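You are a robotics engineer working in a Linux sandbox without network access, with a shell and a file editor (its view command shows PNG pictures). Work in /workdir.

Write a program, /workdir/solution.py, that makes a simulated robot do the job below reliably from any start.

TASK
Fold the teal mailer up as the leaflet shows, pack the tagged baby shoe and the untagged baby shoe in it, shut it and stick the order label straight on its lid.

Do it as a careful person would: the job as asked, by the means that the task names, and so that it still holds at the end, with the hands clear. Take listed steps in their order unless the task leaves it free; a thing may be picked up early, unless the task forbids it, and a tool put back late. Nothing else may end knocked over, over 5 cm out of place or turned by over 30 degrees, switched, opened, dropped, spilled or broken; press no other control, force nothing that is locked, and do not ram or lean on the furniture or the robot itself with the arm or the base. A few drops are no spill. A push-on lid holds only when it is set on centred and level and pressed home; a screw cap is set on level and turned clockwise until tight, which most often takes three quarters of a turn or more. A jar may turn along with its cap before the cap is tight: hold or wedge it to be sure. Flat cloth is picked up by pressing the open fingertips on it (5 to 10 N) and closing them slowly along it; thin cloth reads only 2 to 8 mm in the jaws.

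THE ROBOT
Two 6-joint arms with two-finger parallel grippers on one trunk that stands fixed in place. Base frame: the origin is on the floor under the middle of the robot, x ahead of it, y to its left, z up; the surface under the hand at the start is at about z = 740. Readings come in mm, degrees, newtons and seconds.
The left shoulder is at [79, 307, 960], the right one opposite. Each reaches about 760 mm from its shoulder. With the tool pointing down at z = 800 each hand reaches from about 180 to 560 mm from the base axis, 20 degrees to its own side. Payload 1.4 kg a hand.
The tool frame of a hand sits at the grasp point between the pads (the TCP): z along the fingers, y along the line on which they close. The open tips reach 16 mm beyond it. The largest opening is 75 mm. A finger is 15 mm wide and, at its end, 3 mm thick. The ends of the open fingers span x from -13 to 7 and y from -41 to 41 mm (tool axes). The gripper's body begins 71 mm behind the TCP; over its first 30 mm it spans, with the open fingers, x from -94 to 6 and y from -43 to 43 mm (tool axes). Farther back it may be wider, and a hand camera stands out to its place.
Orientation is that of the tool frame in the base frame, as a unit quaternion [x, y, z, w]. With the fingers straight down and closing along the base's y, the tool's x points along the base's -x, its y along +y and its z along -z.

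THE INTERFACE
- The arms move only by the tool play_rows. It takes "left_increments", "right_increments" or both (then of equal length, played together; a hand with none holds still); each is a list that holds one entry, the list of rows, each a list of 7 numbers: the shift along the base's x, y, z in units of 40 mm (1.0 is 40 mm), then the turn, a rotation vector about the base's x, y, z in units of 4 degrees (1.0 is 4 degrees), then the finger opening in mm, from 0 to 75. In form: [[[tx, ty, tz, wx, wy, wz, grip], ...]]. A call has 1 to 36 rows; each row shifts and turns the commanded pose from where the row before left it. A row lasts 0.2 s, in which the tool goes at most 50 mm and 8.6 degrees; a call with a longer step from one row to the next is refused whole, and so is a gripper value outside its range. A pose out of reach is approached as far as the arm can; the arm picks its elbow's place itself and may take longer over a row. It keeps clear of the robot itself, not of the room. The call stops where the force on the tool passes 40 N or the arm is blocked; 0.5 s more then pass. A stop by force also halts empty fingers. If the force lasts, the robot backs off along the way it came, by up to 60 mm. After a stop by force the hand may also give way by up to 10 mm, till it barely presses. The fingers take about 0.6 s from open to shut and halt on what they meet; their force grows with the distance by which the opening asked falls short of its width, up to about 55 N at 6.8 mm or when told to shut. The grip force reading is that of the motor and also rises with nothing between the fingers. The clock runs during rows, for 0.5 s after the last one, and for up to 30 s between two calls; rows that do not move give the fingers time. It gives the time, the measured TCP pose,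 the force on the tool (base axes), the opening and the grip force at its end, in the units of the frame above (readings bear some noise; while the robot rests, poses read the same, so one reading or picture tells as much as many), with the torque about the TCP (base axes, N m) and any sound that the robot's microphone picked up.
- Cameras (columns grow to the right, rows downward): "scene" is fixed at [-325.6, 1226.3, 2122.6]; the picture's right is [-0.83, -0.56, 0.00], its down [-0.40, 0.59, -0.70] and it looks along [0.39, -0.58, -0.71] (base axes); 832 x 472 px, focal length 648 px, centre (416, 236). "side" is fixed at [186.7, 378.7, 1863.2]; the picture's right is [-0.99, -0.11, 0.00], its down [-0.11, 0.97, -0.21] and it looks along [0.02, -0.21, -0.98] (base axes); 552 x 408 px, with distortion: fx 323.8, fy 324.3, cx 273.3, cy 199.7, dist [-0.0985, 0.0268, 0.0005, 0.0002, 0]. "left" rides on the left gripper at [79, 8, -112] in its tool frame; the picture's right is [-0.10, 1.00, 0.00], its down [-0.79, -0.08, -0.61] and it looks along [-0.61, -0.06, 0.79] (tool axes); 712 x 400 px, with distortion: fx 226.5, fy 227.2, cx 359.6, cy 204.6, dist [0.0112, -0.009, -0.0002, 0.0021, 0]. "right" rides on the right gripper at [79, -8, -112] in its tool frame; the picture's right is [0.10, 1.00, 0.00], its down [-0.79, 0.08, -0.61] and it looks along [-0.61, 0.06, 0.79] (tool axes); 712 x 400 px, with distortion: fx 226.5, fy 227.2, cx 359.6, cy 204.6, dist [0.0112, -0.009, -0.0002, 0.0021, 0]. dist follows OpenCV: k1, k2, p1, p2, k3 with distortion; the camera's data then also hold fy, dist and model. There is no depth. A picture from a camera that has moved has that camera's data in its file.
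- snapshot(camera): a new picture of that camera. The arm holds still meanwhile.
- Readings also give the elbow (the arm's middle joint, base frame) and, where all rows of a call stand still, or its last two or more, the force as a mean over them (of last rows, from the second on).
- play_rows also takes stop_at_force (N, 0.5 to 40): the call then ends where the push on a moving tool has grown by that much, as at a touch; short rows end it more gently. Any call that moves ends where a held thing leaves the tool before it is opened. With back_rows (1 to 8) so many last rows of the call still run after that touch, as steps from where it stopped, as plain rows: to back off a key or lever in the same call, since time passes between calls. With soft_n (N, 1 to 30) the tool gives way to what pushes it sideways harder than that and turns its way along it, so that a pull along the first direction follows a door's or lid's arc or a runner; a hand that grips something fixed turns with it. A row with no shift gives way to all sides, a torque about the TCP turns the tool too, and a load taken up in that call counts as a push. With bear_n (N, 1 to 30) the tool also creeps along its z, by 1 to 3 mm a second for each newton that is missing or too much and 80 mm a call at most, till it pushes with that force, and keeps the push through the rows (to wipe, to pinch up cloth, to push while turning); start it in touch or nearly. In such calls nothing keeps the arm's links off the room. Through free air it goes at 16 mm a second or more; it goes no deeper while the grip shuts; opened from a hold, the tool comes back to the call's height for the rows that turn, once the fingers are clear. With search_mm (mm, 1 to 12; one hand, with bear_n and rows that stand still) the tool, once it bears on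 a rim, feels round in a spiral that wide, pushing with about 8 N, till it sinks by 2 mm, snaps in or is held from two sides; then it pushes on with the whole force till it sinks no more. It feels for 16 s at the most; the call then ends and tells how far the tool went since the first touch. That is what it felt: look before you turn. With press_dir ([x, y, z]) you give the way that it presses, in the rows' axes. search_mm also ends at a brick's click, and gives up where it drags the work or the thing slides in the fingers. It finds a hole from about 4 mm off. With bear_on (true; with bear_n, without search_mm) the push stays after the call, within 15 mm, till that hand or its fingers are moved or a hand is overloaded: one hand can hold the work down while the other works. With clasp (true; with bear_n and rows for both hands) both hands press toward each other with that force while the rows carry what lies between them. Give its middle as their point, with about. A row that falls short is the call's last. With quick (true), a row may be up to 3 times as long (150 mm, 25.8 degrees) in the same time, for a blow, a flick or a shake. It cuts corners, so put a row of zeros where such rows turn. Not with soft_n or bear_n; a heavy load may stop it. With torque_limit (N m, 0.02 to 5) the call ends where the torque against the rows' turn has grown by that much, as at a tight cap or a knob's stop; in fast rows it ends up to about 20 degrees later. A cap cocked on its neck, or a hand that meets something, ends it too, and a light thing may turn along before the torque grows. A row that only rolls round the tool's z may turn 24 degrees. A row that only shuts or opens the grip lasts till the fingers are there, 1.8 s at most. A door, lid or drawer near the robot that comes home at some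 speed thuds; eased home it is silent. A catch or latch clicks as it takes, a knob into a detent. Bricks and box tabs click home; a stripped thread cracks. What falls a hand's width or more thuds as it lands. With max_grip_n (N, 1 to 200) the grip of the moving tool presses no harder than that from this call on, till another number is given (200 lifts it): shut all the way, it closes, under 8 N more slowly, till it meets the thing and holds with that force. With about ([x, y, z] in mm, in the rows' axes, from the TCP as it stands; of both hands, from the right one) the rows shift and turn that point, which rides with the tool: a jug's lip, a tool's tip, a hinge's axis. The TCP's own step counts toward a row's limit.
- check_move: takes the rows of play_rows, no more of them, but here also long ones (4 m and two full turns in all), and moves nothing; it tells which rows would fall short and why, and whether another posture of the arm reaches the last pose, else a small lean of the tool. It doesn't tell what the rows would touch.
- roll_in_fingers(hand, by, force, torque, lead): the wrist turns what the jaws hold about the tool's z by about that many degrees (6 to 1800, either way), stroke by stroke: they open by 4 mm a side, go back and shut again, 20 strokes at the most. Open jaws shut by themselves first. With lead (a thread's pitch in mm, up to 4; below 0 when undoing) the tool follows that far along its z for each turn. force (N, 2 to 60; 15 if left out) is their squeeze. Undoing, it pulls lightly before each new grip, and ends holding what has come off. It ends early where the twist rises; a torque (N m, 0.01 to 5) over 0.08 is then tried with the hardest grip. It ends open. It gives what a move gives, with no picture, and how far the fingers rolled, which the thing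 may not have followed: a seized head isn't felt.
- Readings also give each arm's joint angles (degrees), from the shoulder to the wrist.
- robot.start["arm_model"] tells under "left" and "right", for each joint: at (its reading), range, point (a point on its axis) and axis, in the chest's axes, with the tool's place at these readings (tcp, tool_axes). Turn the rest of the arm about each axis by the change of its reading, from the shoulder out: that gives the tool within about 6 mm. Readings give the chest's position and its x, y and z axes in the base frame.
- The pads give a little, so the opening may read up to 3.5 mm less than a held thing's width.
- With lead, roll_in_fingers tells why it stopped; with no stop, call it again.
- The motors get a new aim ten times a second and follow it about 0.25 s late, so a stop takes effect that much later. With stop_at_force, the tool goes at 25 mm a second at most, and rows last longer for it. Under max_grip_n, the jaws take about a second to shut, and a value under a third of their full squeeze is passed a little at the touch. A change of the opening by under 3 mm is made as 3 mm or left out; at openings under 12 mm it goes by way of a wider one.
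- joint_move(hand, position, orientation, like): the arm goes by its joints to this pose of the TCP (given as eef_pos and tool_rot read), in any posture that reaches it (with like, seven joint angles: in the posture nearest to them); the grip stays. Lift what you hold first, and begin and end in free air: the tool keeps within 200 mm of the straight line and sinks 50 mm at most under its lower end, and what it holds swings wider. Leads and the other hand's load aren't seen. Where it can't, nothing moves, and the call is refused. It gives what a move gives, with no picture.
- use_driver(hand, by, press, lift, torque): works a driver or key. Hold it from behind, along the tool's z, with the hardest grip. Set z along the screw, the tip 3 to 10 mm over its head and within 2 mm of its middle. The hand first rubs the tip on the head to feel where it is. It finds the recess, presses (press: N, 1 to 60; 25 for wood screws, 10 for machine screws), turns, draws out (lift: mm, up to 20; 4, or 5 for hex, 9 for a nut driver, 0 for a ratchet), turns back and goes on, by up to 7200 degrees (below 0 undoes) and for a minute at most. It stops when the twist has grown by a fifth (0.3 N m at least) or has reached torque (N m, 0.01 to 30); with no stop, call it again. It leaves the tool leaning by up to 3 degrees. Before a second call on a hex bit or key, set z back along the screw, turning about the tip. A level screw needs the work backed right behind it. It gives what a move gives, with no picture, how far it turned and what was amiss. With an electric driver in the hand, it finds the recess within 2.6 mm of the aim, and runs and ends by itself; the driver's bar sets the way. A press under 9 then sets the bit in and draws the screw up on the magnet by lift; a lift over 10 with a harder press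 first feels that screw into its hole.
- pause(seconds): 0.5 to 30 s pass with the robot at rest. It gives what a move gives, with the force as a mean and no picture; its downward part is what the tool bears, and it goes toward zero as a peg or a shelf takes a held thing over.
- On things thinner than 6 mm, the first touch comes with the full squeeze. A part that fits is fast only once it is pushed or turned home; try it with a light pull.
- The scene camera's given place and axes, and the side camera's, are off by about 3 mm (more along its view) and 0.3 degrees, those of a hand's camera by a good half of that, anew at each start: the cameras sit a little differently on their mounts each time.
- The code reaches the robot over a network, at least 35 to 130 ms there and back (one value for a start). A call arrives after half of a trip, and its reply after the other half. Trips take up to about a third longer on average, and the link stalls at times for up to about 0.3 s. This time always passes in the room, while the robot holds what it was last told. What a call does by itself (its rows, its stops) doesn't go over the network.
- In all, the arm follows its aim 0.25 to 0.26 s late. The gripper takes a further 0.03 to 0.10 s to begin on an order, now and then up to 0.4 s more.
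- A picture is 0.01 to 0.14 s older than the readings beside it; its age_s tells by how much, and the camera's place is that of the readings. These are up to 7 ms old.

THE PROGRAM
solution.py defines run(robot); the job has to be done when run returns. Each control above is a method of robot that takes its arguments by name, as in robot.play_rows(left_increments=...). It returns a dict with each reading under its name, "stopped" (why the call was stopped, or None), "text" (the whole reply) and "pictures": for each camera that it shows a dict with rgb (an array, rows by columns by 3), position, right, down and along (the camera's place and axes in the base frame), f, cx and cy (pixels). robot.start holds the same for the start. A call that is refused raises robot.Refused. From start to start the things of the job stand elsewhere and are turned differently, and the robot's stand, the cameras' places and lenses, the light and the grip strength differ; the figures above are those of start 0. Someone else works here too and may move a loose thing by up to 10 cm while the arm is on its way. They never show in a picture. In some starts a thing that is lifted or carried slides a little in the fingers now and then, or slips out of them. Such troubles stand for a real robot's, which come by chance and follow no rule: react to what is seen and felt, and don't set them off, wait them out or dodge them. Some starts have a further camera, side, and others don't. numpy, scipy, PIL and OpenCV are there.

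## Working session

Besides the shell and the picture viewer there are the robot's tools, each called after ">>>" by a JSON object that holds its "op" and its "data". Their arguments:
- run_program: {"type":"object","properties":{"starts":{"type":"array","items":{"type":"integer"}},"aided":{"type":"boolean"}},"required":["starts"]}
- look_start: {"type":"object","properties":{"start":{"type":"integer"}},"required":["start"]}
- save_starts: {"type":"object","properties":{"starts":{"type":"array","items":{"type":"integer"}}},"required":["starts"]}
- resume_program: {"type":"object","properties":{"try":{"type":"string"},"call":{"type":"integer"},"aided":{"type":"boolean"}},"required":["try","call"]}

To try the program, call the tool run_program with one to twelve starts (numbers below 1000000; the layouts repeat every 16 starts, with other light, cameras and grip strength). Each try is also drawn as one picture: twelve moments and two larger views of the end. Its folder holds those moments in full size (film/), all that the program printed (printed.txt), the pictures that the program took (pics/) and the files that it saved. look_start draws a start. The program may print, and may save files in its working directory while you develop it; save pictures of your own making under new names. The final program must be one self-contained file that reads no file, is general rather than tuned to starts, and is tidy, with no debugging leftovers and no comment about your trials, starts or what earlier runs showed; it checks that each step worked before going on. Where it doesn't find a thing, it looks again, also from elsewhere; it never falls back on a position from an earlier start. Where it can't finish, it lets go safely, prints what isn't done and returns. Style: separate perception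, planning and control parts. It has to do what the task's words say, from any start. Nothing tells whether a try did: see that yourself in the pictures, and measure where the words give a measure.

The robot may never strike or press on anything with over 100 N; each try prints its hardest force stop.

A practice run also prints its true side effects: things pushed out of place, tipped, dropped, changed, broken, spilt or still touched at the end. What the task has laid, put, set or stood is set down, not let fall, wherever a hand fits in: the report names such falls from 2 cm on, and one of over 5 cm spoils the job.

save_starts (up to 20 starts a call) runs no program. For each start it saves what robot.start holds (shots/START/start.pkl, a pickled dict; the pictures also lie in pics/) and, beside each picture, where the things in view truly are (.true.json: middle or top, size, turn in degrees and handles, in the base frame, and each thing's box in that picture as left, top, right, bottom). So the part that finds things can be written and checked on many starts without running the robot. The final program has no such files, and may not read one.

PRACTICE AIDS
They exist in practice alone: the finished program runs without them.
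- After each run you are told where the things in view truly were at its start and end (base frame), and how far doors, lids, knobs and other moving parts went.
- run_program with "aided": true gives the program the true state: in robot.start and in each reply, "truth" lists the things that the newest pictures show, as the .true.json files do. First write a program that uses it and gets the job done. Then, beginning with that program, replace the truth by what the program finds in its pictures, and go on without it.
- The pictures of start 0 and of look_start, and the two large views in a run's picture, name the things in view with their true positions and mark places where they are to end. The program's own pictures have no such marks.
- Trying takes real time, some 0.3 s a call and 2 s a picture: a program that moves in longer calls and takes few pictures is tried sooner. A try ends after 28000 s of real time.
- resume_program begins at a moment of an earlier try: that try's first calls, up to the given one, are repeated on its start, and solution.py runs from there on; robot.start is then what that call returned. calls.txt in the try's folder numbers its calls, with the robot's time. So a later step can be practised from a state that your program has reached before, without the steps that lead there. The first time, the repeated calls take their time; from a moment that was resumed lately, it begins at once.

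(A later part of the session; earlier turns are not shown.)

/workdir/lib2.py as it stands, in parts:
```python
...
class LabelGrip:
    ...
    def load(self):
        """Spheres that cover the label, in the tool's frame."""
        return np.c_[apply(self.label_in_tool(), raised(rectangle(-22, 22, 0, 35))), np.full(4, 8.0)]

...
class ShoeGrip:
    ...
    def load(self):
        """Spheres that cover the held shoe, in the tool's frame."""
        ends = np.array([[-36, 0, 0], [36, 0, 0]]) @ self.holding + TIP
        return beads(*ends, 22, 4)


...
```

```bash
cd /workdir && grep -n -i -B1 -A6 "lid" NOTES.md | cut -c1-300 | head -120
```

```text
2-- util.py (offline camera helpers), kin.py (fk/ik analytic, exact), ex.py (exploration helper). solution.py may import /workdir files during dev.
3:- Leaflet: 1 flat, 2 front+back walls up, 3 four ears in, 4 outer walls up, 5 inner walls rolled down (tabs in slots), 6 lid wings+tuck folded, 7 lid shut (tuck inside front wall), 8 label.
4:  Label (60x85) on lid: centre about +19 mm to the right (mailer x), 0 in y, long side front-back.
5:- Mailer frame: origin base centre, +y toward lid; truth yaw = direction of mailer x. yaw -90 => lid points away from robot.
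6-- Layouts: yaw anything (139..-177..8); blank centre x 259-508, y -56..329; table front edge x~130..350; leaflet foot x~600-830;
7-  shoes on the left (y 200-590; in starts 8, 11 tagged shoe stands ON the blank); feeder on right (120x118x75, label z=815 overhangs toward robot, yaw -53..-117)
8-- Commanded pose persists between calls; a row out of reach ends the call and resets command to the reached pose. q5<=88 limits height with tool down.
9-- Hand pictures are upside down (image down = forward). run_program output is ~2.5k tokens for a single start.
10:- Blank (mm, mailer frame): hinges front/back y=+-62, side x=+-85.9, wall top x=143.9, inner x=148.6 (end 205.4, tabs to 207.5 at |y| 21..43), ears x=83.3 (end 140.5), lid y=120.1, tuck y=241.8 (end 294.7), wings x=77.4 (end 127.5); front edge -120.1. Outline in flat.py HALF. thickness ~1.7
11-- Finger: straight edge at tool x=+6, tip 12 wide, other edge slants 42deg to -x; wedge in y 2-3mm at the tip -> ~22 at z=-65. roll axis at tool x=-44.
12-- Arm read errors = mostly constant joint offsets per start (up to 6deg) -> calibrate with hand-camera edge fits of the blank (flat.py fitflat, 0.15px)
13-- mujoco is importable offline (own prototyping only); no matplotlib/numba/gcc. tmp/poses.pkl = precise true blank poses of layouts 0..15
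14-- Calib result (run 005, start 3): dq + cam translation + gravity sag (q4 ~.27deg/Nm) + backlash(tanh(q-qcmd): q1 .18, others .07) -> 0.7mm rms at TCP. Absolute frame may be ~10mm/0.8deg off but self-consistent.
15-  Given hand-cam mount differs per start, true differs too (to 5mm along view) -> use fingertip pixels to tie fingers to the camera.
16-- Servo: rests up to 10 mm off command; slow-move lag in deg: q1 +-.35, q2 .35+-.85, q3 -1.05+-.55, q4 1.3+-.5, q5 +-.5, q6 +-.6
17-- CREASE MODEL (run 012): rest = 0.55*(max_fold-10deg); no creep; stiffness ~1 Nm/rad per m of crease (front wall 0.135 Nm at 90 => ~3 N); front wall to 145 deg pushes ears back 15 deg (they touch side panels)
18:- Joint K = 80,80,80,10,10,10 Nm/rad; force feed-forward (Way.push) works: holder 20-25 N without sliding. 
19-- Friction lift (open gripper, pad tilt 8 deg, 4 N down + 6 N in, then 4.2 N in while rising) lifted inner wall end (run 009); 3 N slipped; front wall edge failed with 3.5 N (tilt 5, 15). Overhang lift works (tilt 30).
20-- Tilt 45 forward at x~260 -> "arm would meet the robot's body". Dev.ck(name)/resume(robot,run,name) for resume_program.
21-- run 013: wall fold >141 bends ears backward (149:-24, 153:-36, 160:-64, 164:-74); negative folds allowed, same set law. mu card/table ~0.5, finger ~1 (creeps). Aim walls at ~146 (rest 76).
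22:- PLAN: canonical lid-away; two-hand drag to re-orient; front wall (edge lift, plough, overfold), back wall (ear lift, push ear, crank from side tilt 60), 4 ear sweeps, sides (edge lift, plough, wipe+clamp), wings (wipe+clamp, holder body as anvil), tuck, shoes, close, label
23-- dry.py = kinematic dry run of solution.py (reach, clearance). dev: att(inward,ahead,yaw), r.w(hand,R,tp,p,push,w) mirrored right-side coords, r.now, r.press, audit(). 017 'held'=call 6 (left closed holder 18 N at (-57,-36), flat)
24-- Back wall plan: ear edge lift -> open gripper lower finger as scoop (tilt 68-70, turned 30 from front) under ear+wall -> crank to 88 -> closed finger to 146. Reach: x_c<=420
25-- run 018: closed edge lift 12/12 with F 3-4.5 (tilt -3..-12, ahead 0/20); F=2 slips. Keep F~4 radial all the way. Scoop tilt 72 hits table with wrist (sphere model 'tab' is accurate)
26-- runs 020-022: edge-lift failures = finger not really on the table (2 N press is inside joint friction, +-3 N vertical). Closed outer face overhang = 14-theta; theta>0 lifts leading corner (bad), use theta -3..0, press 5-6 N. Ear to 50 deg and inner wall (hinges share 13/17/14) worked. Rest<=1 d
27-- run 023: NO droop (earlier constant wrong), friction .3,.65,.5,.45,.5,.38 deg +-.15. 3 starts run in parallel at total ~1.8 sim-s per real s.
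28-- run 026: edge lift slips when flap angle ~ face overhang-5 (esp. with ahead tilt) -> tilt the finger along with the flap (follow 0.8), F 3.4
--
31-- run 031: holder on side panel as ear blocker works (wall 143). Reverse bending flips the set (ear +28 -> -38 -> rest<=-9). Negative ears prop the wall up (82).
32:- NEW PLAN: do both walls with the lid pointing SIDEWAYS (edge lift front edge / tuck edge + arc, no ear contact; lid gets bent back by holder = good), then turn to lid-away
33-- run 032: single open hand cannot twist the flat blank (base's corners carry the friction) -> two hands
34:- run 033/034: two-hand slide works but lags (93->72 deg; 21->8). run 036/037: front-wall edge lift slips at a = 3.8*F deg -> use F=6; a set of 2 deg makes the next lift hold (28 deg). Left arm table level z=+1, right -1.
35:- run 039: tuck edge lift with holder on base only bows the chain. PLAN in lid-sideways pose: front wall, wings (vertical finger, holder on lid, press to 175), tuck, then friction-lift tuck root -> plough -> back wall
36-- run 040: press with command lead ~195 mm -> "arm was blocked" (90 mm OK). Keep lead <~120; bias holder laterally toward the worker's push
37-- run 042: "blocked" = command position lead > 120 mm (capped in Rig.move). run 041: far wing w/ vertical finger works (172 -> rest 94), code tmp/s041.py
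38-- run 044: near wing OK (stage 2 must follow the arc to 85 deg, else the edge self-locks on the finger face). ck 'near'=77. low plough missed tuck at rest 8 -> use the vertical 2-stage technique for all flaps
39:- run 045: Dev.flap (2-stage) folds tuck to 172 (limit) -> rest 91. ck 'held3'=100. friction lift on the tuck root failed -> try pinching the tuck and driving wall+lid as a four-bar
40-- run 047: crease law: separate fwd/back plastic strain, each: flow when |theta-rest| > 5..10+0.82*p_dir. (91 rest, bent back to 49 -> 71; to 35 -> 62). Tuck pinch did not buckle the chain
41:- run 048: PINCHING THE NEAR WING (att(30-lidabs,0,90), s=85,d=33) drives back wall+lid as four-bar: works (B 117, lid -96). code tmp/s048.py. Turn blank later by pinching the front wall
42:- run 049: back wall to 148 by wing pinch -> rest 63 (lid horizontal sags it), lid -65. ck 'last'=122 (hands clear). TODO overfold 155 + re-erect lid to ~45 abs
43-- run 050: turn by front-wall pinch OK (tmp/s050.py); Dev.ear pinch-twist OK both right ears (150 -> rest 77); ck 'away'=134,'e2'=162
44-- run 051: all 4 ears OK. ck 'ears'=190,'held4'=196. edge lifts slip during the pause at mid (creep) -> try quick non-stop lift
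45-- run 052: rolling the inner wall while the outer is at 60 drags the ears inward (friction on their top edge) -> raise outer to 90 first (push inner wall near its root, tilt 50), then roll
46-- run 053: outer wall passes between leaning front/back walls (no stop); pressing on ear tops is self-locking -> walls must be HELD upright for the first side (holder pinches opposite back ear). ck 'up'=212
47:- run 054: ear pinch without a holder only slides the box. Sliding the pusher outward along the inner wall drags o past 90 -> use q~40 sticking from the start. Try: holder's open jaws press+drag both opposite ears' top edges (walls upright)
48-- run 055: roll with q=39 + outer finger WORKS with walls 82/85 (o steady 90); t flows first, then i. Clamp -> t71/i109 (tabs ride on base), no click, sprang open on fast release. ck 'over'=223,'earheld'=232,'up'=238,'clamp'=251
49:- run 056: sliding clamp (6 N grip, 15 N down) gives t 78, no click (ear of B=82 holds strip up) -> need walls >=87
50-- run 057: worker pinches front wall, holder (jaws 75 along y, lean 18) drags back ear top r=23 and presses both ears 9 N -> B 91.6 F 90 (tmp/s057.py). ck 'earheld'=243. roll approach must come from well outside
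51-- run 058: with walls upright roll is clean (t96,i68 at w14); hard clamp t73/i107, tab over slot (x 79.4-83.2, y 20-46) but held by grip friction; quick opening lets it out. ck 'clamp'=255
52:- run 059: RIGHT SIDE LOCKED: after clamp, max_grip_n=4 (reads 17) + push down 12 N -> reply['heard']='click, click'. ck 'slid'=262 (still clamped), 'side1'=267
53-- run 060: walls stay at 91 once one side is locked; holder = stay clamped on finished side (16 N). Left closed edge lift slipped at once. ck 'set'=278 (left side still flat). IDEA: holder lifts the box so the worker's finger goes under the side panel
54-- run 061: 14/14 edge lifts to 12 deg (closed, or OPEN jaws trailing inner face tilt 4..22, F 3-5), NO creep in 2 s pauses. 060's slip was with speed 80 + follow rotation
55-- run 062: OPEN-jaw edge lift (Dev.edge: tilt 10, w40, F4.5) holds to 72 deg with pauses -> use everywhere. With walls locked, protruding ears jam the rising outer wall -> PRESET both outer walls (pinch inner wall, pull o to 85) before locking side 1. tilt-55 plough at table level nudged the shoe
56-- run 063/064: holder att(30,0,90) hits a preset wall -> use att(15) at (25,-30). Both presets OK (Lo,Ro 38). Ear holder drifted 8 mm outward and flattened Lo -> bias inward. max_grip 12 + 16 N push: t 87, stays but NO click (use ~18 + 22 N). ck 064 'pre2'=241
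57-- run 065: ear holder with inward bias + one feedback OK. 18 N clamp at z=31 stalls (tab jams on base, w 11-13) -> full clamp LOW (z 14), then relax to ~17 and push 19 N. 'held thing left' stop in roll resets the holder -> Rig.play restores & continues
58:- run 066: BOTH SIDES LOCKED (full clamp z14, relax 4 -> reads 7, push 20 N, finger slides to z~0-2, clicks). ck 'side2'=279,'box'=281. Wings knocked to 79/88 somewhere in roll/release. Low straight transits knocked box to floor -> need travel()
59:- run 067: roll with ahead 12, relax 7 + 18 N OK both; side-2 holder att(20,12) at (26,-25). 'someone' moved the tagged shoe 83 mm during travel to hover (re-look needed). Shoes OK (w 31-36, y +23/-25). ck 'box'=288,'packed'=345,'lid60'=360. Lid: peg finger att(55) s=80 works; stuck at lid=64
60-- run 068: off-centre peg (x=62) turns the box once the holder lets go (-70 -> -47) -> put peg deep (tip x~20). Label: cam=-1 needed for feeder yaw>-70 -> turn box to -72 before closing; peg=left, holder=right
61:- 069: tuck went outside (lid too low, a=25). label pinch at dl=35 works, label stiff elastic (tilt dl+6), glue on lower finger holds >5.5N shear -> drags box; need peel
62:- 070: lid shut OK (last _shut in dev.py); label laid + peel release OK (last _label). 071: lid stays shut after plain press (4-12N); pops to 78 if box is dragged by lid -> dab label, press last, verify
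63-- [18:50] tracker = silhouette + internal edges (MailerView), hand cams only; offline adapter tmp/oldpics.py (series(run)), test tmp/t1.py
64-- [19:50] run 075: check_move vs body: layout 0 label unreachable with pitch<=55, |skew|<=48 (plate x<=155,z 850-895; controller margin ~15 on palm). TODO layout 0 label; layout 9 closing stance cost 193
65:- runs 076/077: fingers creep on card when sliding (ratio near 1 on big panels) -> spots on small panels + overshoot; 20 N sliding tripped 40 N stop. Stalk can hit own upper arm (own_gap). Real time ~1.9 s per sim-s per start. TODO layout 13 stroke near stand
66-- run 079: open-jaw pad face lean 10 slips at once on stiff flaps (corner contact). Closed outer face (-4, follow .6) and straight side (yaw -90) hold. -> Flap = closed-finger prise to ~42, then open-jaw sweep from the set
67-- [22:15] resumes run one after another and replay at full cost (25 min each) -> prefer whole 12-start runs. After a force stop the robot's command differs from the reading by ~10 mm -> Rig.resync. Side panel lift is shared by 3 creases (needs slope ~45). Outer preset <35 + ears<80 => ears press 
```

```bash
cd /workdir && for s in 19 21 23 24 25 26 28 29 30 31; do echo == $s; sed -n '/STEP 23/,$p' runs/083_start$s/log.txt | cut -c1-200 | head -14; done
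```

```text
== 19
STEP 23 call 380 t=802 cpu=49 choose a place for shutting
  stances (380,0,0)=0 (390,-5,-90)=0 (460,0,-70)=12 left ('left', 0, -1)
STEP 24 call 380 t=802 cpu=50 set the box ready
  look 382 l (377,-3,-89) mv 6/0 err(1,-2,0) tilt 0 F=92/90 [n294 ov0.92]  0.4s
  pinch the front wall 1.0
  look 389 l (463,-1,-70) mv 3/1 err(-0,0,0) tilt 0  [n360 ov0.92]  0.5s
STEP 25 call 389 t=814 cpu=51 shut the lid
  look 392 r (462,1,-71) mv 2/0 err(-2,0,0) tilt 0 lid=-59 [n235 ov0.96]  0.6s
  pinch the front wall 1.4
  look 398 l (463,-1,-72) mv 2/1 err(-0,-0,-1) tilt 0  [n44 ov0.87]  0.3s
  look 402 r (439,-14,-60) mv 28/12 err(0,-1,-0) tilt 0 lid=29/25 [n225 ov0.97]  0.9s
  look 407 lr (388,-57,-38) mv 67/22 err(-0,0,-1) tilt 0 lid=-1/-3 [n302 ov0.88]  2.6s
>> Trouble trying to shut the lid: the lid does not go down.
  look 414 l (387,-60,-37) mv 3/0 err(-0,-2,0) tilt 0 F=92/90 [n234 ov0.90]  0.5s
== 21
STEP 23 call 349 t=737 cpu=48 choose a place for shutting
  stances (360,170,-180)=0 (380,0,-90)=0 (395,0,-90)=0 right ('left', 0, 1)
STEP 24 call 349 t=737 cpu=49 set the box ready
  look 351 l (369,4,-90) mv 4/0 err(2,-5,-0) tilt 0 F=91/90 [n273 ov0.93]  0.4s
  pinch the front wall 1.0
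  look 358 l (394,-2,-90) mv 2/0 err(1,-3,-0) tilt 0  [n295 ov0.93]  0.4s
STEP 25 call 358 t=747 cpu=50 shut the lid
  look 360 r (397,1,-90) mv 4/0 err(-2,-1,-0) tilt 0 lid=-59 [n244 ov0.93]  0.9s
  pinch the front wall 1.3
  look 368 l (397,1,-90) mv 0/0 err(-3,2,1) tilt 0  [n11 ov0.96] FAILED the mailer does not look as it should 0.8s
>> Trouble trying to shut the lid: the mailer does not look as it should.
  look 374 r (393,-2,-91) mv 5/1 err(1,-1,-0) tilt 0 lid=-61 [n246 ov0.93]  0.9s
  pinch the front wall 1.3
  look 382 l (393,-2,-91) mv 0/0 err(0,2,1) tilt 0  [n8 ov0.97] FAILED the mailer does not look as it should 0.8s
== 23
STEP 23 call 349 t=699 cpu=44 choose a place for shutting
  stances (380,70,-180)=0 (380,0,-90)=0 (395,0,-90)=0 right ('left', 0, 1)
STEP 24 call 349 t=699 cpu=45 set the box ready
  look 351 l (369,8,-90) mv 5/1 err(2,-2,-1) tilt 0 F=90/90 [n277 ov0.93]  0.5s
  pinch the front wall 1.1
  look 358 l (395,-1,-91) mv 1/1 err(-0,-1,-0) tilt 0  [n291 ov0.93]  0.4s
STEP 25 call 358 t=709 cpu=46 shut the lid
  look 361 r (396,3,-90) mv 4/0 err(-4,-0,-0) tilt 0 lid=-57 [n231 ov0.94]  0.9s
  pinch the front wall 1.5
  look 367 l (396,3,-90) mv 0/0 err(-4,4,-0) tilt 0  [n8 ov0.90] FAILED the mailer does not look as it should 0.8s
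>> Trouble trying to shut the lid: the mailer does not look as it should.
  look 373 r (390,-1,-91) mv 7/0 err(-0,-3,-1) tilt 0 lid=-59 [n211 ov0.95]  0.9s
  pinch the front wall 1.5
  look 380 l (390,-1,-91) mv 0/0 err(-1,0,0) tilt 0  [n11 ov0.91] FAILED the mailer does not look as it should 0.7s
== 24
STEP 23 call 398 t=824 cpu=52 choose a place for shutting
  stances (405,-10,0)=0 (400,25,-90)=9 (410,0,-88)=0 left ('left', 0, 1)
STEP 24 call 398 t=824 cpu=52 set the box ready
STEP 25 call 398 t=824 cpu=52 shut the lid
  look 400 r (391,35,-89) mv 6/1 err(-0,-2,-1) tilt 0 lid=-62 [n263 ov0.95]  1.0s
  pinch the front wall 1.5
  look 408 l (393,28,-88) mv 7/2 err(6,5,2) tilt 0  [n62 ov0.90]  0.5s
  look 412 r (352,31,-70) mv 42/18 err(-2,-1,1) tilt 1 lid=15/8 [n141 ov0.97]  1.0s
  ! 414 None ['heard: thud'] [-1.0, -0.4, 0.8] [1.3, 0.9, -0.6] shut_lid:2590
  look 417 lr (352,31,-70) mv 0/0 err(-19,8,-77) tilt 127 lid=90 [n23 ov-0.29]  3.4s
Traceback (most recent call last):
  File "/workdir/harness.py", line 147, in drive
    ok=job.persist(*step)
  File "/workdir/lib2.py", line 2697, in persist
== 25
STEP 23 call 359 t=742 cpu=50 choose a place for shutting
  stances (380,0,0)=0 (355,60,-83)=15 (380,80,-90)=0 (395,80,-68)=12 left ('left', 32, -1)
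STEP 24 call 359 t=742 cpu=51 set the box ready
  look 361 l (381,86,-91) mv 2/0 err(-1,-0,-0) tilt 0 F=91/90 [n245 ov0.92]  0.6s
  pinch the front wall 1.1
  look 368 l (409,81,-68) mv 14/0 err(0,1,-0) tilt 0  [n337 ov0.92]  0.4s
STEP 25 call 368 t=753 cpu=52 shut the lid
  look 370 r (408,79,-68) mv 2/0 err(2,-0,-1) tilt 0 lid=-62 [n286 ov0.93]  0.5s
  pinch the front wall 1.5
  look 376 l (408,79,-68) mv 0/0 err(2,2,0) tilt 0  [n10 ov0.85] FAILED the mailer does not look as it should 0.7s
>> Trouble trying to shut the lid: the mailer does not look as it should.
  look 382 r (406,76,-69) mv 3/0 err(3,-1,-1) tilt 0 lid=-62 [n288 ov0.93]  0.6s
  pinch the front wall 1.5
  look 388 l (406,76,-69) mv 0/0 err(2,4,-0) tilt 0  [n10 ov0.86] FAILED the mailer does not look as it should 0.7s
== 26
== 28
STEP 23 call 387 t=799 cpu=57 choose a place for shutting
  stances (370,10,2)=0 (360,10,-90)=7 (395,0,-90)=0 left ('left', 0, 1)
STEP 24 call 387 t=799 cpu=57 set the box ready
  look 389 l (354,10,-90) mv 2/0 err(-1,-1,1) tilt 0 F=92/90 [n258 ov0.92]  0.5s
  pinch the front wall 1.3
  look 395 l (397,-1,-91) mv 2/1 err(-0,-1,0) tilt 0  [n310 ov0.92]  0.5s
STEP 25 call 395 t=809 cpu=58 shut the lid
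  look 398 r (397,-1,-91) mv 1/0 err(-0,0,0) tilt 0 lid=-63 [n255 ov0.96]  0.5s
  pinch the front wall 1.5
  look 404 l (397,-1,-91) mv 0/0 err(-0,5,0) tilt 0  [n12 ov0.94] FAILED the mailer does not look as it should 0.7s
>> Trouble trying to shut the lid: the mailer does not look as it should.
  look 410 r (392,-3,-91) mv 6/1 err(2,-1,-1) tilt 0 lid=-64 [n249 ov0.96]  0.8s
  pinch the front wall 1.5
  look 416 l (392,-3,-91) mv 0/0 err(0,1,0) tilt 0  [n14 ov0.97] FAILED the mailer does not look as it should 0.6s
== 29
STEP 23 call 441 t=920 cpu=66 choose a place for shutting
  stances (340,55,-5)=11 (375,140,-82)=2 (315,110,-90)=8 (380,185,-90)=0 (340,155,-90)=8 (400,55,-90)=5 left ('left', 32, 1)
STEP 24 call 441 t=920 cpu=67 set the box ready
  look 443 l (334,157,-90) mv 4/1 err(0,-3,-0) tilt 0 F=93/90 [n292 ov0.92]  0.5s
  pinch the front wall 1.1
  look 450 l (408,52,-91) mv 9/1 err(2,0,0) tilt 0  [n290 ov0.93]  0.6s
STEP 25 call 450 t=933 cpu=69 shut the lid
  look 453 r (407,53,-92) mv 1/1 err(1,-1,-0) tilt 0 lid=-62 [n251 ov0.93]  0.6s
  pinch the front wall 1.5
  look 458 l (411,53,-93) mv 4/1 err(-0,1,-0) tilt 0  [n67 ov0.91]  0.5s
  look 462 r (377,50,-79) mv 34/14 err(1,-2,0) tilt 0 lid=24/22 [n237 ov0.91]  0.9s
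  look 467 lr (317,28,-60) mv 64/19 err(-4,6,-8) tilt 0 lid=11/-5 Lw=90/84 Rw=91/84 [n95 ov0.79]  2.1s
>> Trouble trying to shut the lid: the lid does not go down.
  look 474 l (316,18,-53) mv 10/7 err(3,-1,0) tilt 0 F=90/90 lid=10/-4 Rw=91/84 [n153 ov0.88]  0.7s
== 30
STEP 23 call 348 t=709 cpu=43 choose a place for shutting
  stances (380,15,-180)=0 (380,0,-90)=0 right ('left', -24, 1)
STEP 24 call 348 t=709 cpu=43 set the box ready
STEP 25 call 348 t=709 cpu=43 shut the lid
  look 351 r (373,8,-90) mv 3/0 err(-2,-2,-0) tilt 0 lid=-63 [n246 ov0.93]  0.6s
  pinch the front wall 1.5
  look 358 l (373,8,-90) mv 0/0 err(-2,2,1) tilt 0  [n13 ov0.93] FAILED the mailer does not look as it should 0.7s
>> Trouble trying to shut the lid: the mailer does not look as it should.
  look 364 r (369,8,-90) mv 4/0 err(-2,-2,0) tilt 0 lid=-62 [n242 ov0.93]  0.6s
  pinch the front wall 1.4
  look 372 l (369,8,-90) mv 0/0 err(-3,0,1) tilt 0  [n17 ov0.92] FAILED the mailer does not look as it should 0.7s
>> Trouble trying to shut the lid: the mailer does not look as it should.
  look 378 r (367,5,-91) mv 4/0 err(1,-2,-0) tilt 0 lid=-63 [n252 ov0.94]  0.8s
  pinch the front wall 1.4
== 31
STEP 23 call 343 t=714 cpu=46 choose a place for shutting
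  stances (405,45,-180)=0 (380,0,-90)=0 (435,10,-70)=12 right ('left', 0, -1)
STEP 24 call 343 t=714 cpu=47 set the box ready
  look 345 l (377,1,-90) mv 2/0 err(0,-2,-0) tilt 0 F=93/91 [n284 ov0.93]  0.6s
  pinch the front wall 1.1
  look 351 l (439,8,-71) mv 5/1 err(-1,1,-0) tilt 0  [n356 ov0.93]  0.5s
STEP 25 call 351 t=726 cpu=49 shut the lid
  look 353 r (438,7,-71) mv 1/0 err(-1,-0,-1) tilt 0 lid=-62 [n224 ov0.95]  0.6s
  pinch the front wall 1.4
  look 360 l (437,8,-73) mv 1/1 err(-3,0,-1) tilt 0  [n26 ov0.90]  0.4s
  look 364 r (413,-10,-59) mv 30/13 err(2,0,-0) tilt 0 lid=29/22 [n224 ov0.97]  0.9s
  look 369 lr (364,-54,-40) mv 66/19 err(-7,-2,-7) tilt 0 lid=5/-2 Lw=90/84 Rw=91/84 [n128 ov0.86]  2.1s
>> Trouble trying to shut the lid: the lid does not go down.
  look 376 l (369,-56,-33) mv 5/7 err(-2,-1,-0) tilt 0 F=90/90 [n259 ov0.93]  0.7s
```

```bash
cd /workdir && cat tmp/v.py | head -40; ls runs/083_start17/ runs/083_start17/film | head -60; python3 tmp/v.py 083_start17:376,384,388,393
```

```text
import sys;sys.path[:0]=['/workdir']
from off import *
def view(items,cols=2,scale=1,model=True,crop=None):
    ims=[]
    for run,ns in items:
        M=metas(run)
        for m in M:
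            if m['n'] in ns:
                p=pic(m);im=draw(p,Mailer(*m['mailer']) if model and m['mailer'] else None)
                if m['camera']!='scene': im=im[::-1,::-1].copy()
                cv2.putText(im,f"{run} {m['n']} {m['camera']}",(5,15),0,.5,(255,0,0),1);ims.append(im)
    sheet(ims,cols,scale=scale)
if __name__=='__main__':
    a=sys.argv[1:];model='-n' not in a;a=[x for x in a if x!='-n']
    view([(x.split(':')[0],list(map(int,x.split(':')[1].split(',')))) for x in a],model=model)
runs/083_start17/:
calls.txt
ck_0.pkl
ck_1.pkl
ck_10.pkl
ck_11.pkl
ck_12.pkl
ck_13.pkl
ck_14.pkl
ck_15.pkl
ck_16.pkl
ck_17.pkl
ck_18.pkl
ck_19.pkl
ck_2.pkl
ck_20.pkl
ck_21.pkl
ck_22.pkl
ck_23.pkl
ck_24.pkl
ck_25.pkl
ck_3.pkl
ck_4.pkl
ck_5.pkl
ck_6.pkl
ck_7.pkl
ck_8.pkl
ck_9.pkl
film
film.png
log.txt
pics
pics.pkl
printed.txt
solution.py
trace.txt

runs/083_start17/film:
00_0s.png
01_45s.png
02_80s.png
03_111s.png
04_166s.png
05_237s.png
06_342s.png
07_476s.png
08_661s.png
09_779s.png
10_912s.png
11_997s.pngTraceback (most recent call last):
  File "/workdir/tmp/v.py", line 15, in <module>
    view([(x.split(':')[0],list(map(int,x.split(':')[1].split(',')))) for x in a],model=model)
    ~~~~^^^^^^^^^^^^^^^^^^^^^^^^^^^^^^^^^^^^^^^^^^^^^^^^^^^^^^^^^^^^^^^^^^^^^^^^^^^^^^^^^^^^^^
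  File "/workdir/tmp/v.py", line 6, in view
    M=metas(run)
  File "/workdir/off.py", line 12, in metas
    assert f.endswith(m['camera']+'.png'),(f,m['n']);m['file']=f
           ~~~~~~~~~~^^^^^^^^^^^^^^^^^^^^
AssertionError: ('/workdir/runs/083_start17/pics/006_left.png', 2)
```

```bash
cd /workdir && cat src/a_geometry.py | sed -n '95,320p'
```

```text
def blend(a, b, t):
    rotation = spin(t * spin_vector(b[:3, :3] @ a[:3, :3].T)) @ a[:3, :3]
    return pose(rotation, a[:3, 3] + t * (b[:3, 3] - a[:3, 3]))


def place(rotation, tool_point, target):
    """Tool pose of this rotation that puts a point of the tool on the target."""
    return pose(rotation, np.asarray(target, float) - rotation @ tool_point)


def facing(z, x):
    """Rotation with this z axis and its x axis as near as may be to the given one."""
    z = unit(z)
    x = unit(np.asarray(x, float) - z * (z @ x))
    return np.array([x, np.cross(z, x), z]).T


def rectangle(x0, x1, y0, y1):
    return np.array([[x0, y0], [x1, y0], [x1, y1], [x0, y1]], float)


def raised(points, z=0.0):
    return np.c_[points, np.full(len(points), z)]


class Blocks:
    """Oriented boxes, each given as (frame, lowest corner, highest corner)."""

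    def __init__(self, boxes):
        self.inverses = np.array([invert(frame) for frame, _, _ in boxes])
        self.low, self.high = (np.array([box[k] for box in boxes], float)[:, None] for k in (1, 2))

    def distance(self, points):
        """Distance of each point from the nearest box, negative inside it."""
        local = points @ self.inverses[:, :3, :3].transpose(0, 2, 1) + self.inverses[:, None, :3, 3]
        outside = np.maximum(self.low - local, local - self.high)
        return (np.linalg.norm(np.maximum(outside, 0), axis=2) + np.minimum(outside.max(2), 0)).min(0)

    def clearance(self, spheres):
        return (self.distance(spheres[:, :3]) - spheres[:, 3]).min()


# =============================================================================
# Arm kinematics
# =============================================================================

DOWN = np.diag([-1.0, 1.0, -1.0])
TIP = np.array([0.0, 0.0, 16.0])
JOINT_RANGE = np.array([[-148, 173], [-88, 118], [22, 175], [-88, 88], [2, 178], [-118, 118.0]])
UPPER_ARM = 264.0
FOREARM = np.array([245.0, 0.0, 60.0])
WRIST = 74.0
WRIST_IN_TOOL = np.array([-44.0, 0.0, -166.3])


def arm_root(hand):
    return np.array([60.0, 300.0 * SIDE[hand], 960.0])


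def chain(hand, q):
    """Tool pose, and the places of shoulder, elbow and the two wrist joints."""
    side = SIDE[hand]
    swing = spin(Z * -side * q[0])
    shoulder = arm_root(hand) + swing @ (20.0, 0, 0)
    elbow = shoulder + swing @ spin(Y * q[1]) @ (0, 0, UPPER_ARM)
    wrist = elbow + swing @ spin(Y * (q[1] + q[2] - 90)) @ FOREARM
    pitched = swing @ spin(Y * (q[1] + q[2] + q[3] - 180))
    cross = wrist - pitched @ (0, 0, WRIST)
    rotation = pitched @ spin(X * side * (q[4] - 90)) @ spin(Z * side * q[5]) @ DOWN
    return pose(rotation, cross - rotation @ WRIST_IN_TOOL), np.array([shoulder, elbow, wrist, cross])


def forward(hand, q):
    return chain(hand, q)[0]


def inverse(hand, tool):
    """Joint angles for a tool pose; a pose beyond reach gives a straight elbow."""
    side = SIDE[hand]
    cross = apply(tool, WRIST_IN_TOOL) - arm_root(hand)
    azimuth = np.degrees(np.arctan2(cross[1], cross[0]))
    m = spin(Z * -azimuth) @ tool[:3, :3] @ DOWN
    lean = np.degrees(np.arcsin(np.clip(-m[1, 2], -1, 1)))
    pitch = np.degrees(np.arctan2(m[0, 2], m[2, 2]))
    roll = np.degrees(np.arctan2(m[1, 0], m[1, 1]))
    out = np.hypot(cross[0], cross[1]) - 20 + WRIST * sind(pitch)
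    up = cross[2] + WRIST * cosd(pitch)
    forearm = np.linalg.norm(FOREARM)
    bend = np.arccos(np.clip((out**2 + up**2 - UPPER_ARM**2 - forearm**2) / (2 * UPPER_ARM * forearm), -1, 1))
    shoulder = np.degrees(np.arctan2(out, up)
                          - np.arctan2(forearm * np.sin(bend), UPPER_ARM + forearm * np.cos(bend)))
    elbow = np.degrees(bend + np.arctan2(FOREARM[2], FOREARM[0]))
    return np.array([-side * azimuth, shoulder, elbow, pitch + 180 - shoulder - elbow,
                     90 + side * lean, side * roll])


def joint_torque(hand, q, point, force):
    """Torques (N m) with which the joints make a point of the tool exert a force."""
    tool, (shoulder, elbow, wrist, cross) = chain(hand, q)
    side = SIDE[hand]
    swing = spin(Z * -side * q[0])
    pitched = swing @ spin(Y * (q[1] + q[2] + q[3] - 180))
    axes = np.array([-side * Z, *[swing[:, 1]] * 3, side * pitched[:, 0], -side * tool[:3, 2]])
    levers = apply(tool, point) - np.array([arm_root(hand), shoulder, elbow, wrist, cross, cross])
    return np.cross(axes, levers) @ force / 1000


def joint_margin(q):
    return min((q - JOINT_RANGE[:, 0]).min(), (JOINT_RANGE[:, 1] - q).min())


def gravity_torque(hand, q):
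    """Rough torque (N m) of the arm's own weight on each joint."""
    tool, joints = chain(hand, q)
    swing = spin(Z * -SIDE[hand] * q[0])
    out = joints @ swing[:, 0]
    grip = apply(tool, (-44, 0, -100))
    masses = np.array([1.3, 1.0, 0.5, 1.0])
    places = np.array([out[:2].mean(), out[1:3].mean(), out[3], grip @ swing[:, 0]])
    pitching = [masses[i:] @ (places[i:] - out[i]) for i in range(3)]
    leaning = -SIDE[hand] * (grip - joints[3]) @ swing[:, 1] * cosd(q[1] + q[2] + q[3] - 180)
    return 0.00981 * np.array([0, *pitching, leaning, 0])


def beads(a, b, radius, count):
    """Spheres (x, y, z, radius) along a line."""
    return np.c_[np.linspace(a, b, count), np.broadcast_to(radius, count)]


_FINGER = np.vstack([beads((3, 2, 13), (-3, 11, -60), np.linspace(3, 12, 8), 8),
                     beads((-5, 2, 13), (-74, 11, -60), np.linspace(3, 12, 10), 10),
                     beads((-20, 8, -40), (-35, 8, -40), 9, 2), beads((-20, 11, -60), (-56, 11, -60), 12, 3),
                     [[2, 22, -61, 5]]])
_PALM = np.vstack([beads((-78, y, -86), (-10, y, -86), 20, 4) for y in (-27, 0, 27)]
                  + [beads((2, -38, -64), (2, 38, -64), 4, 2)])
_MOTOR = beads((-44, 0, -120), (-44, 0, -175), 33, 3)
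_STALK = np.vstack([beads((0, 0, -125), (65, 0, -125), 15, 4), [[88, 0, -124, 24]]])

# The parts among an arm's spheres.
_ENDS = np.cumsum([0, len(_FINGER), len(_FINGER), len(_PALM), len(_MOTOR), len(_STALK), 3, 5, 4])
*FINGERS, PALM, MOTOR, STALK, WRIST_JOINTS, LOWER_LINK, UPPER_LINK = map(slice, _ENDS, _ENDS[1:])
HAND, BELOW_ELBOW = slice(WRIST_JOINTS.stop), slice(LOWER_LINK.stop)


def arm_spheres(hand, q, opening):
    """Spheres that cover an arm, from the fingers to the shoulder."""
    tool, (shoulder, elbow, wrist, cross) = chain(hand, q)
    local = np.vstack([(_FINGER + (0, opening / 2, 0, 0)) * (1, sign, 1, 1) for sign in (1, -1)]
                      + [_PALM, _MOTOR, _STALK])
    swing = spin(Z * -SIDE[hand] * q[0])
    ahead = np.cross(swing[:, 1], unit(wrist - cross))
    crook = elbow + swing @ spin(Y * (q[1] + q[2] - 90)) @ (50, 0, FOREARM[2])
    return np.vstack([carried(tool, local),
                      [[*(cross + reach * ahead), 37] for reach in (45, 72)], [[*wrist, 50]],
                      beads(crook, wrist, 38, 5), beads(elbow, shoulder, 48, 4)])


def carried(frame, spheres):
    return np.c_[apply(frame, spheres[:, :3]), spheres[:, 3]]


def clearance(a, b):
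    """Smallest gap between two sets of spheres."""
    return (np.linalg.norm(a[:, None, :3] - b[:, :3], axis=2) - a[:, 3:] - b[:, 3]).min()


def own_gap(spheres):
    """Gap between a hand and its own upper arm."""
    return clearance(spheres[:STALK.stop], spheres[UPPER_LINK])


class ArmModel:
    """Maps motor readings to the true poses of a hand and its camera.

    Its parameters: the joints' offsets, their sag under load, and errors in the camera's mount and the arm's."""

    PLAY = np.array([0.18, 0.06, 0.03, 0.08, 0.08, 0.08])
    PRIOR = np.array([0.0] * 6 + [0.05, 0.05, 0.3, 0.3] + [0.0] * 12)
    SPREAD = np.array([0.3, 1, 1, 4, 4, 4] + [0.03, 0.05, 0.2, 0.2] + [2] * 3 + [0.2] * 3 + [12, 12, 6, 1, 1, 1])

    def __init__(self, hand, mount):
        self.hand, self.mount = hand, mount
        self.finger_shift = np.zeros(3)
        self.adopt(self.PRIOR)

    def adopt(self, params):
        self.params = params
        self.true_mount = pose(spin(params[13:16]) @ self.mount[:3, :3], self.mount[:3, 3] + params[10:13])
        self.root = shift(*params[16:19]) @ turn(params[19:22], 1, arm_root(self.hand))
        return self

    def joint_error(self, torque, lag=0.0):
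        return self.params[:6] + np.r_[0, self.params[6:10], 0] * torque + self.PLAY * np.tanh(lag / 0.2)

    def camera(self, posture):
        q, torque, lag = posture
        return self.root @ forward(self.hand, q + self.joint_error(torque, lag)) @ self.true_mount

    def camera_in_tool(self):
        return shift(*self.finger_shift) @ self.mount

    def tool(self, posture):
        return self.camera(posture) @ invert(self.camera_in_tool())

    def tool_at(self, q):
        return self.tool((q, gravity_torque(self.hand, q), 0.0))

    def joints(self, tool):
        """Motor angles at which the fingers truly take this pose."""
        q = inverse(self.hand, invert(self.root) @ tool @ self.camera_in_tool() @ invert(self.true_mount))
        return q - self.joint_error(gravity_torque(self.hand, q - self.params[:6]))

    def reach(self, tool):
        """The same within the joints' ranges: at a limit the fingertips keep their place and the hand leans."""
        low, high = JOINT_RANGE.T + [[2], [-2]]
        q = self.joints(tool)
        for _ in range(12):
            if joint_margin(q) > 1.5:
                break
            q = self.joints(place(self.tool_at(np.clip(q, low, high))[:3, :3], TIP, apply(tool, TIP)))
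        return np.clip(q, low, high)

    def spheres(self, q, opening):
        """Spheres that cover the arm at these motor angles."""
        return carried(self.root, arm_spheres(self.hand, q + self.params[:6], opening))
```

```bash
cd /workdir && cat off.py; ls runs/083_start17/pics | head -20; ls runs/083_start17/pics | grep png | wc -l; ls runs/083_start17/pics | grep png | tail -5; python3 -c "
import pickle,lib2
P=pickle.load(open('runs/083_start17/pics.pkl','rb'));print(len(P),[(p['n'],p['camera']) for p in P[:8]],[(p['n'],p['camera']) for p in P[-5:]])"; head -12 runs/083_start17/calls.txt | cut -c1-150
```

```text
"""offline access to the pictures of a harness run"""
import sys,glob,pickle,json,copy
sys.path.insert(0,'/workdir')
from lib2 import *
from util import save
np.set_printoptions(suppress=True,precision=1,linewidth=200)
def folder(run): return glob.glob(f'/workdir/runs/{run}*')[0]
def metas(run):
    d=folder(run);M=pickle.load(open(d+'/pics.pkl','rb'));files=sorted(f for f in glob.glob(d+'/pics/*.png'))
    files.sort(key=lambda f:int(f.split('/')[-1].split('_')[0]));files=files[len(files)-len(M):]
    for m,f in zip(M,files):
        assert f.endswith(m['camera']+'.png'),(f,m['n']);m['file']=f
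    return M
def pic(m,models=None):
    p=Picture(m['camera'],dict(m['data'],rgb=cv2.imread(m['file'])[:,:,::-1].copy()),m['arms']);p.register(models or m['models']);p.gain=m['gain'];return p
def fmt(F): return 'None' if F is None else f'({F[0,3]:.0f},{F[1,3]:.0f},{heading(F):.0f})'
def true(m,name='teal mailer'):
    return next((shift(*t['centre'][:2],740)@turn(Z,t['yaw']) for t in m['truth'] or [] if t['name']==name),None)
def draw(p,mailer=None,polys=(),hid=False):
    im=p.rgb.copy()
    if hid: im[p.hidden]=im[p.hidden]//2+np.array([90,0,0],np.uint8)
    for poly in ([] if mailer is None else mailer.polygons())+list(polys):
        pts=np.vstack([np.linspace(a,b,8) for a,b in zip(poly,np.roll(poly,-1,0))]);ok=(pts-p.pose[:3,3])@p.pose[:3,2]>15
        px=p.project(pts)
        for a,b,o in zip(px,np.roll(px,-1,0),ok&np.roll(ok,-1)):
            if o and np.abs([a,b]).max()<3000: cv2.line(im,tuple((a*8).astype(int)),tuple((b*8).astype(int)),(255,255,0),1,cv2.LINE_AA,3)
    return im
def sheet(ims,cols=2,path='/workdir/tmp/o.png',flip=False,scale=1):
    h,w=max(i.shape[0] for i in ims),max(i.shape[1] for i in ims)
    ims=[np.pad(i[::-1,::-1] if flip else i,((0,h-i.shape[0]),(0,w-i.shape[1]),(0,0))) for i in ims];ims+=[ims[0]*0]*(-len(ims)%cols)
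    im=np.vstack([np.hstack(ims[i:i+cols]) for i in range(0,len(ims),cols)])
    save(path,cv2.resize(im,None,fx=scale,fy=scale,interpolation=cv2.INTER_AREA) if scale!=1 else im)
000_left.json
000_left.png
000_right.json
000_right.png
000_scene.json
000_scene.png
000_side.json
000_side.png
002_right.json
002_right.png
006_left.json
006_left.png
009_left.json
009_left.png
013_left.json
013_left.png
017_left.json
017_left.png
021_left.json
021_left.png
138
503_left.png
507_right.png
512_left.png
513_right.png
518_scene.png
133 [(2, 'right'), (5, 'left'), (8, 'left'), (11, 'left'), (14, 'left'), (17, 'left'), (21, 'right'), (24, 'right')] [(442, 'right'), (451, 'left'), (455, 'right'), (460, 'left'), (461, 'right')]
1 3.7 s play_rows
2 3.8 s snapshot
3 8.5 s play_rows
4 9.3 s play_rows
5 9.5 s snapshot
6 12.1 s play_rows
7 13.0 s play_rows
8 13.1 s snapshot
9 16.2 s play_rows
10 17.0 s play_rows
11 17.1 s snapshot
12 23.6 s play_rows
```

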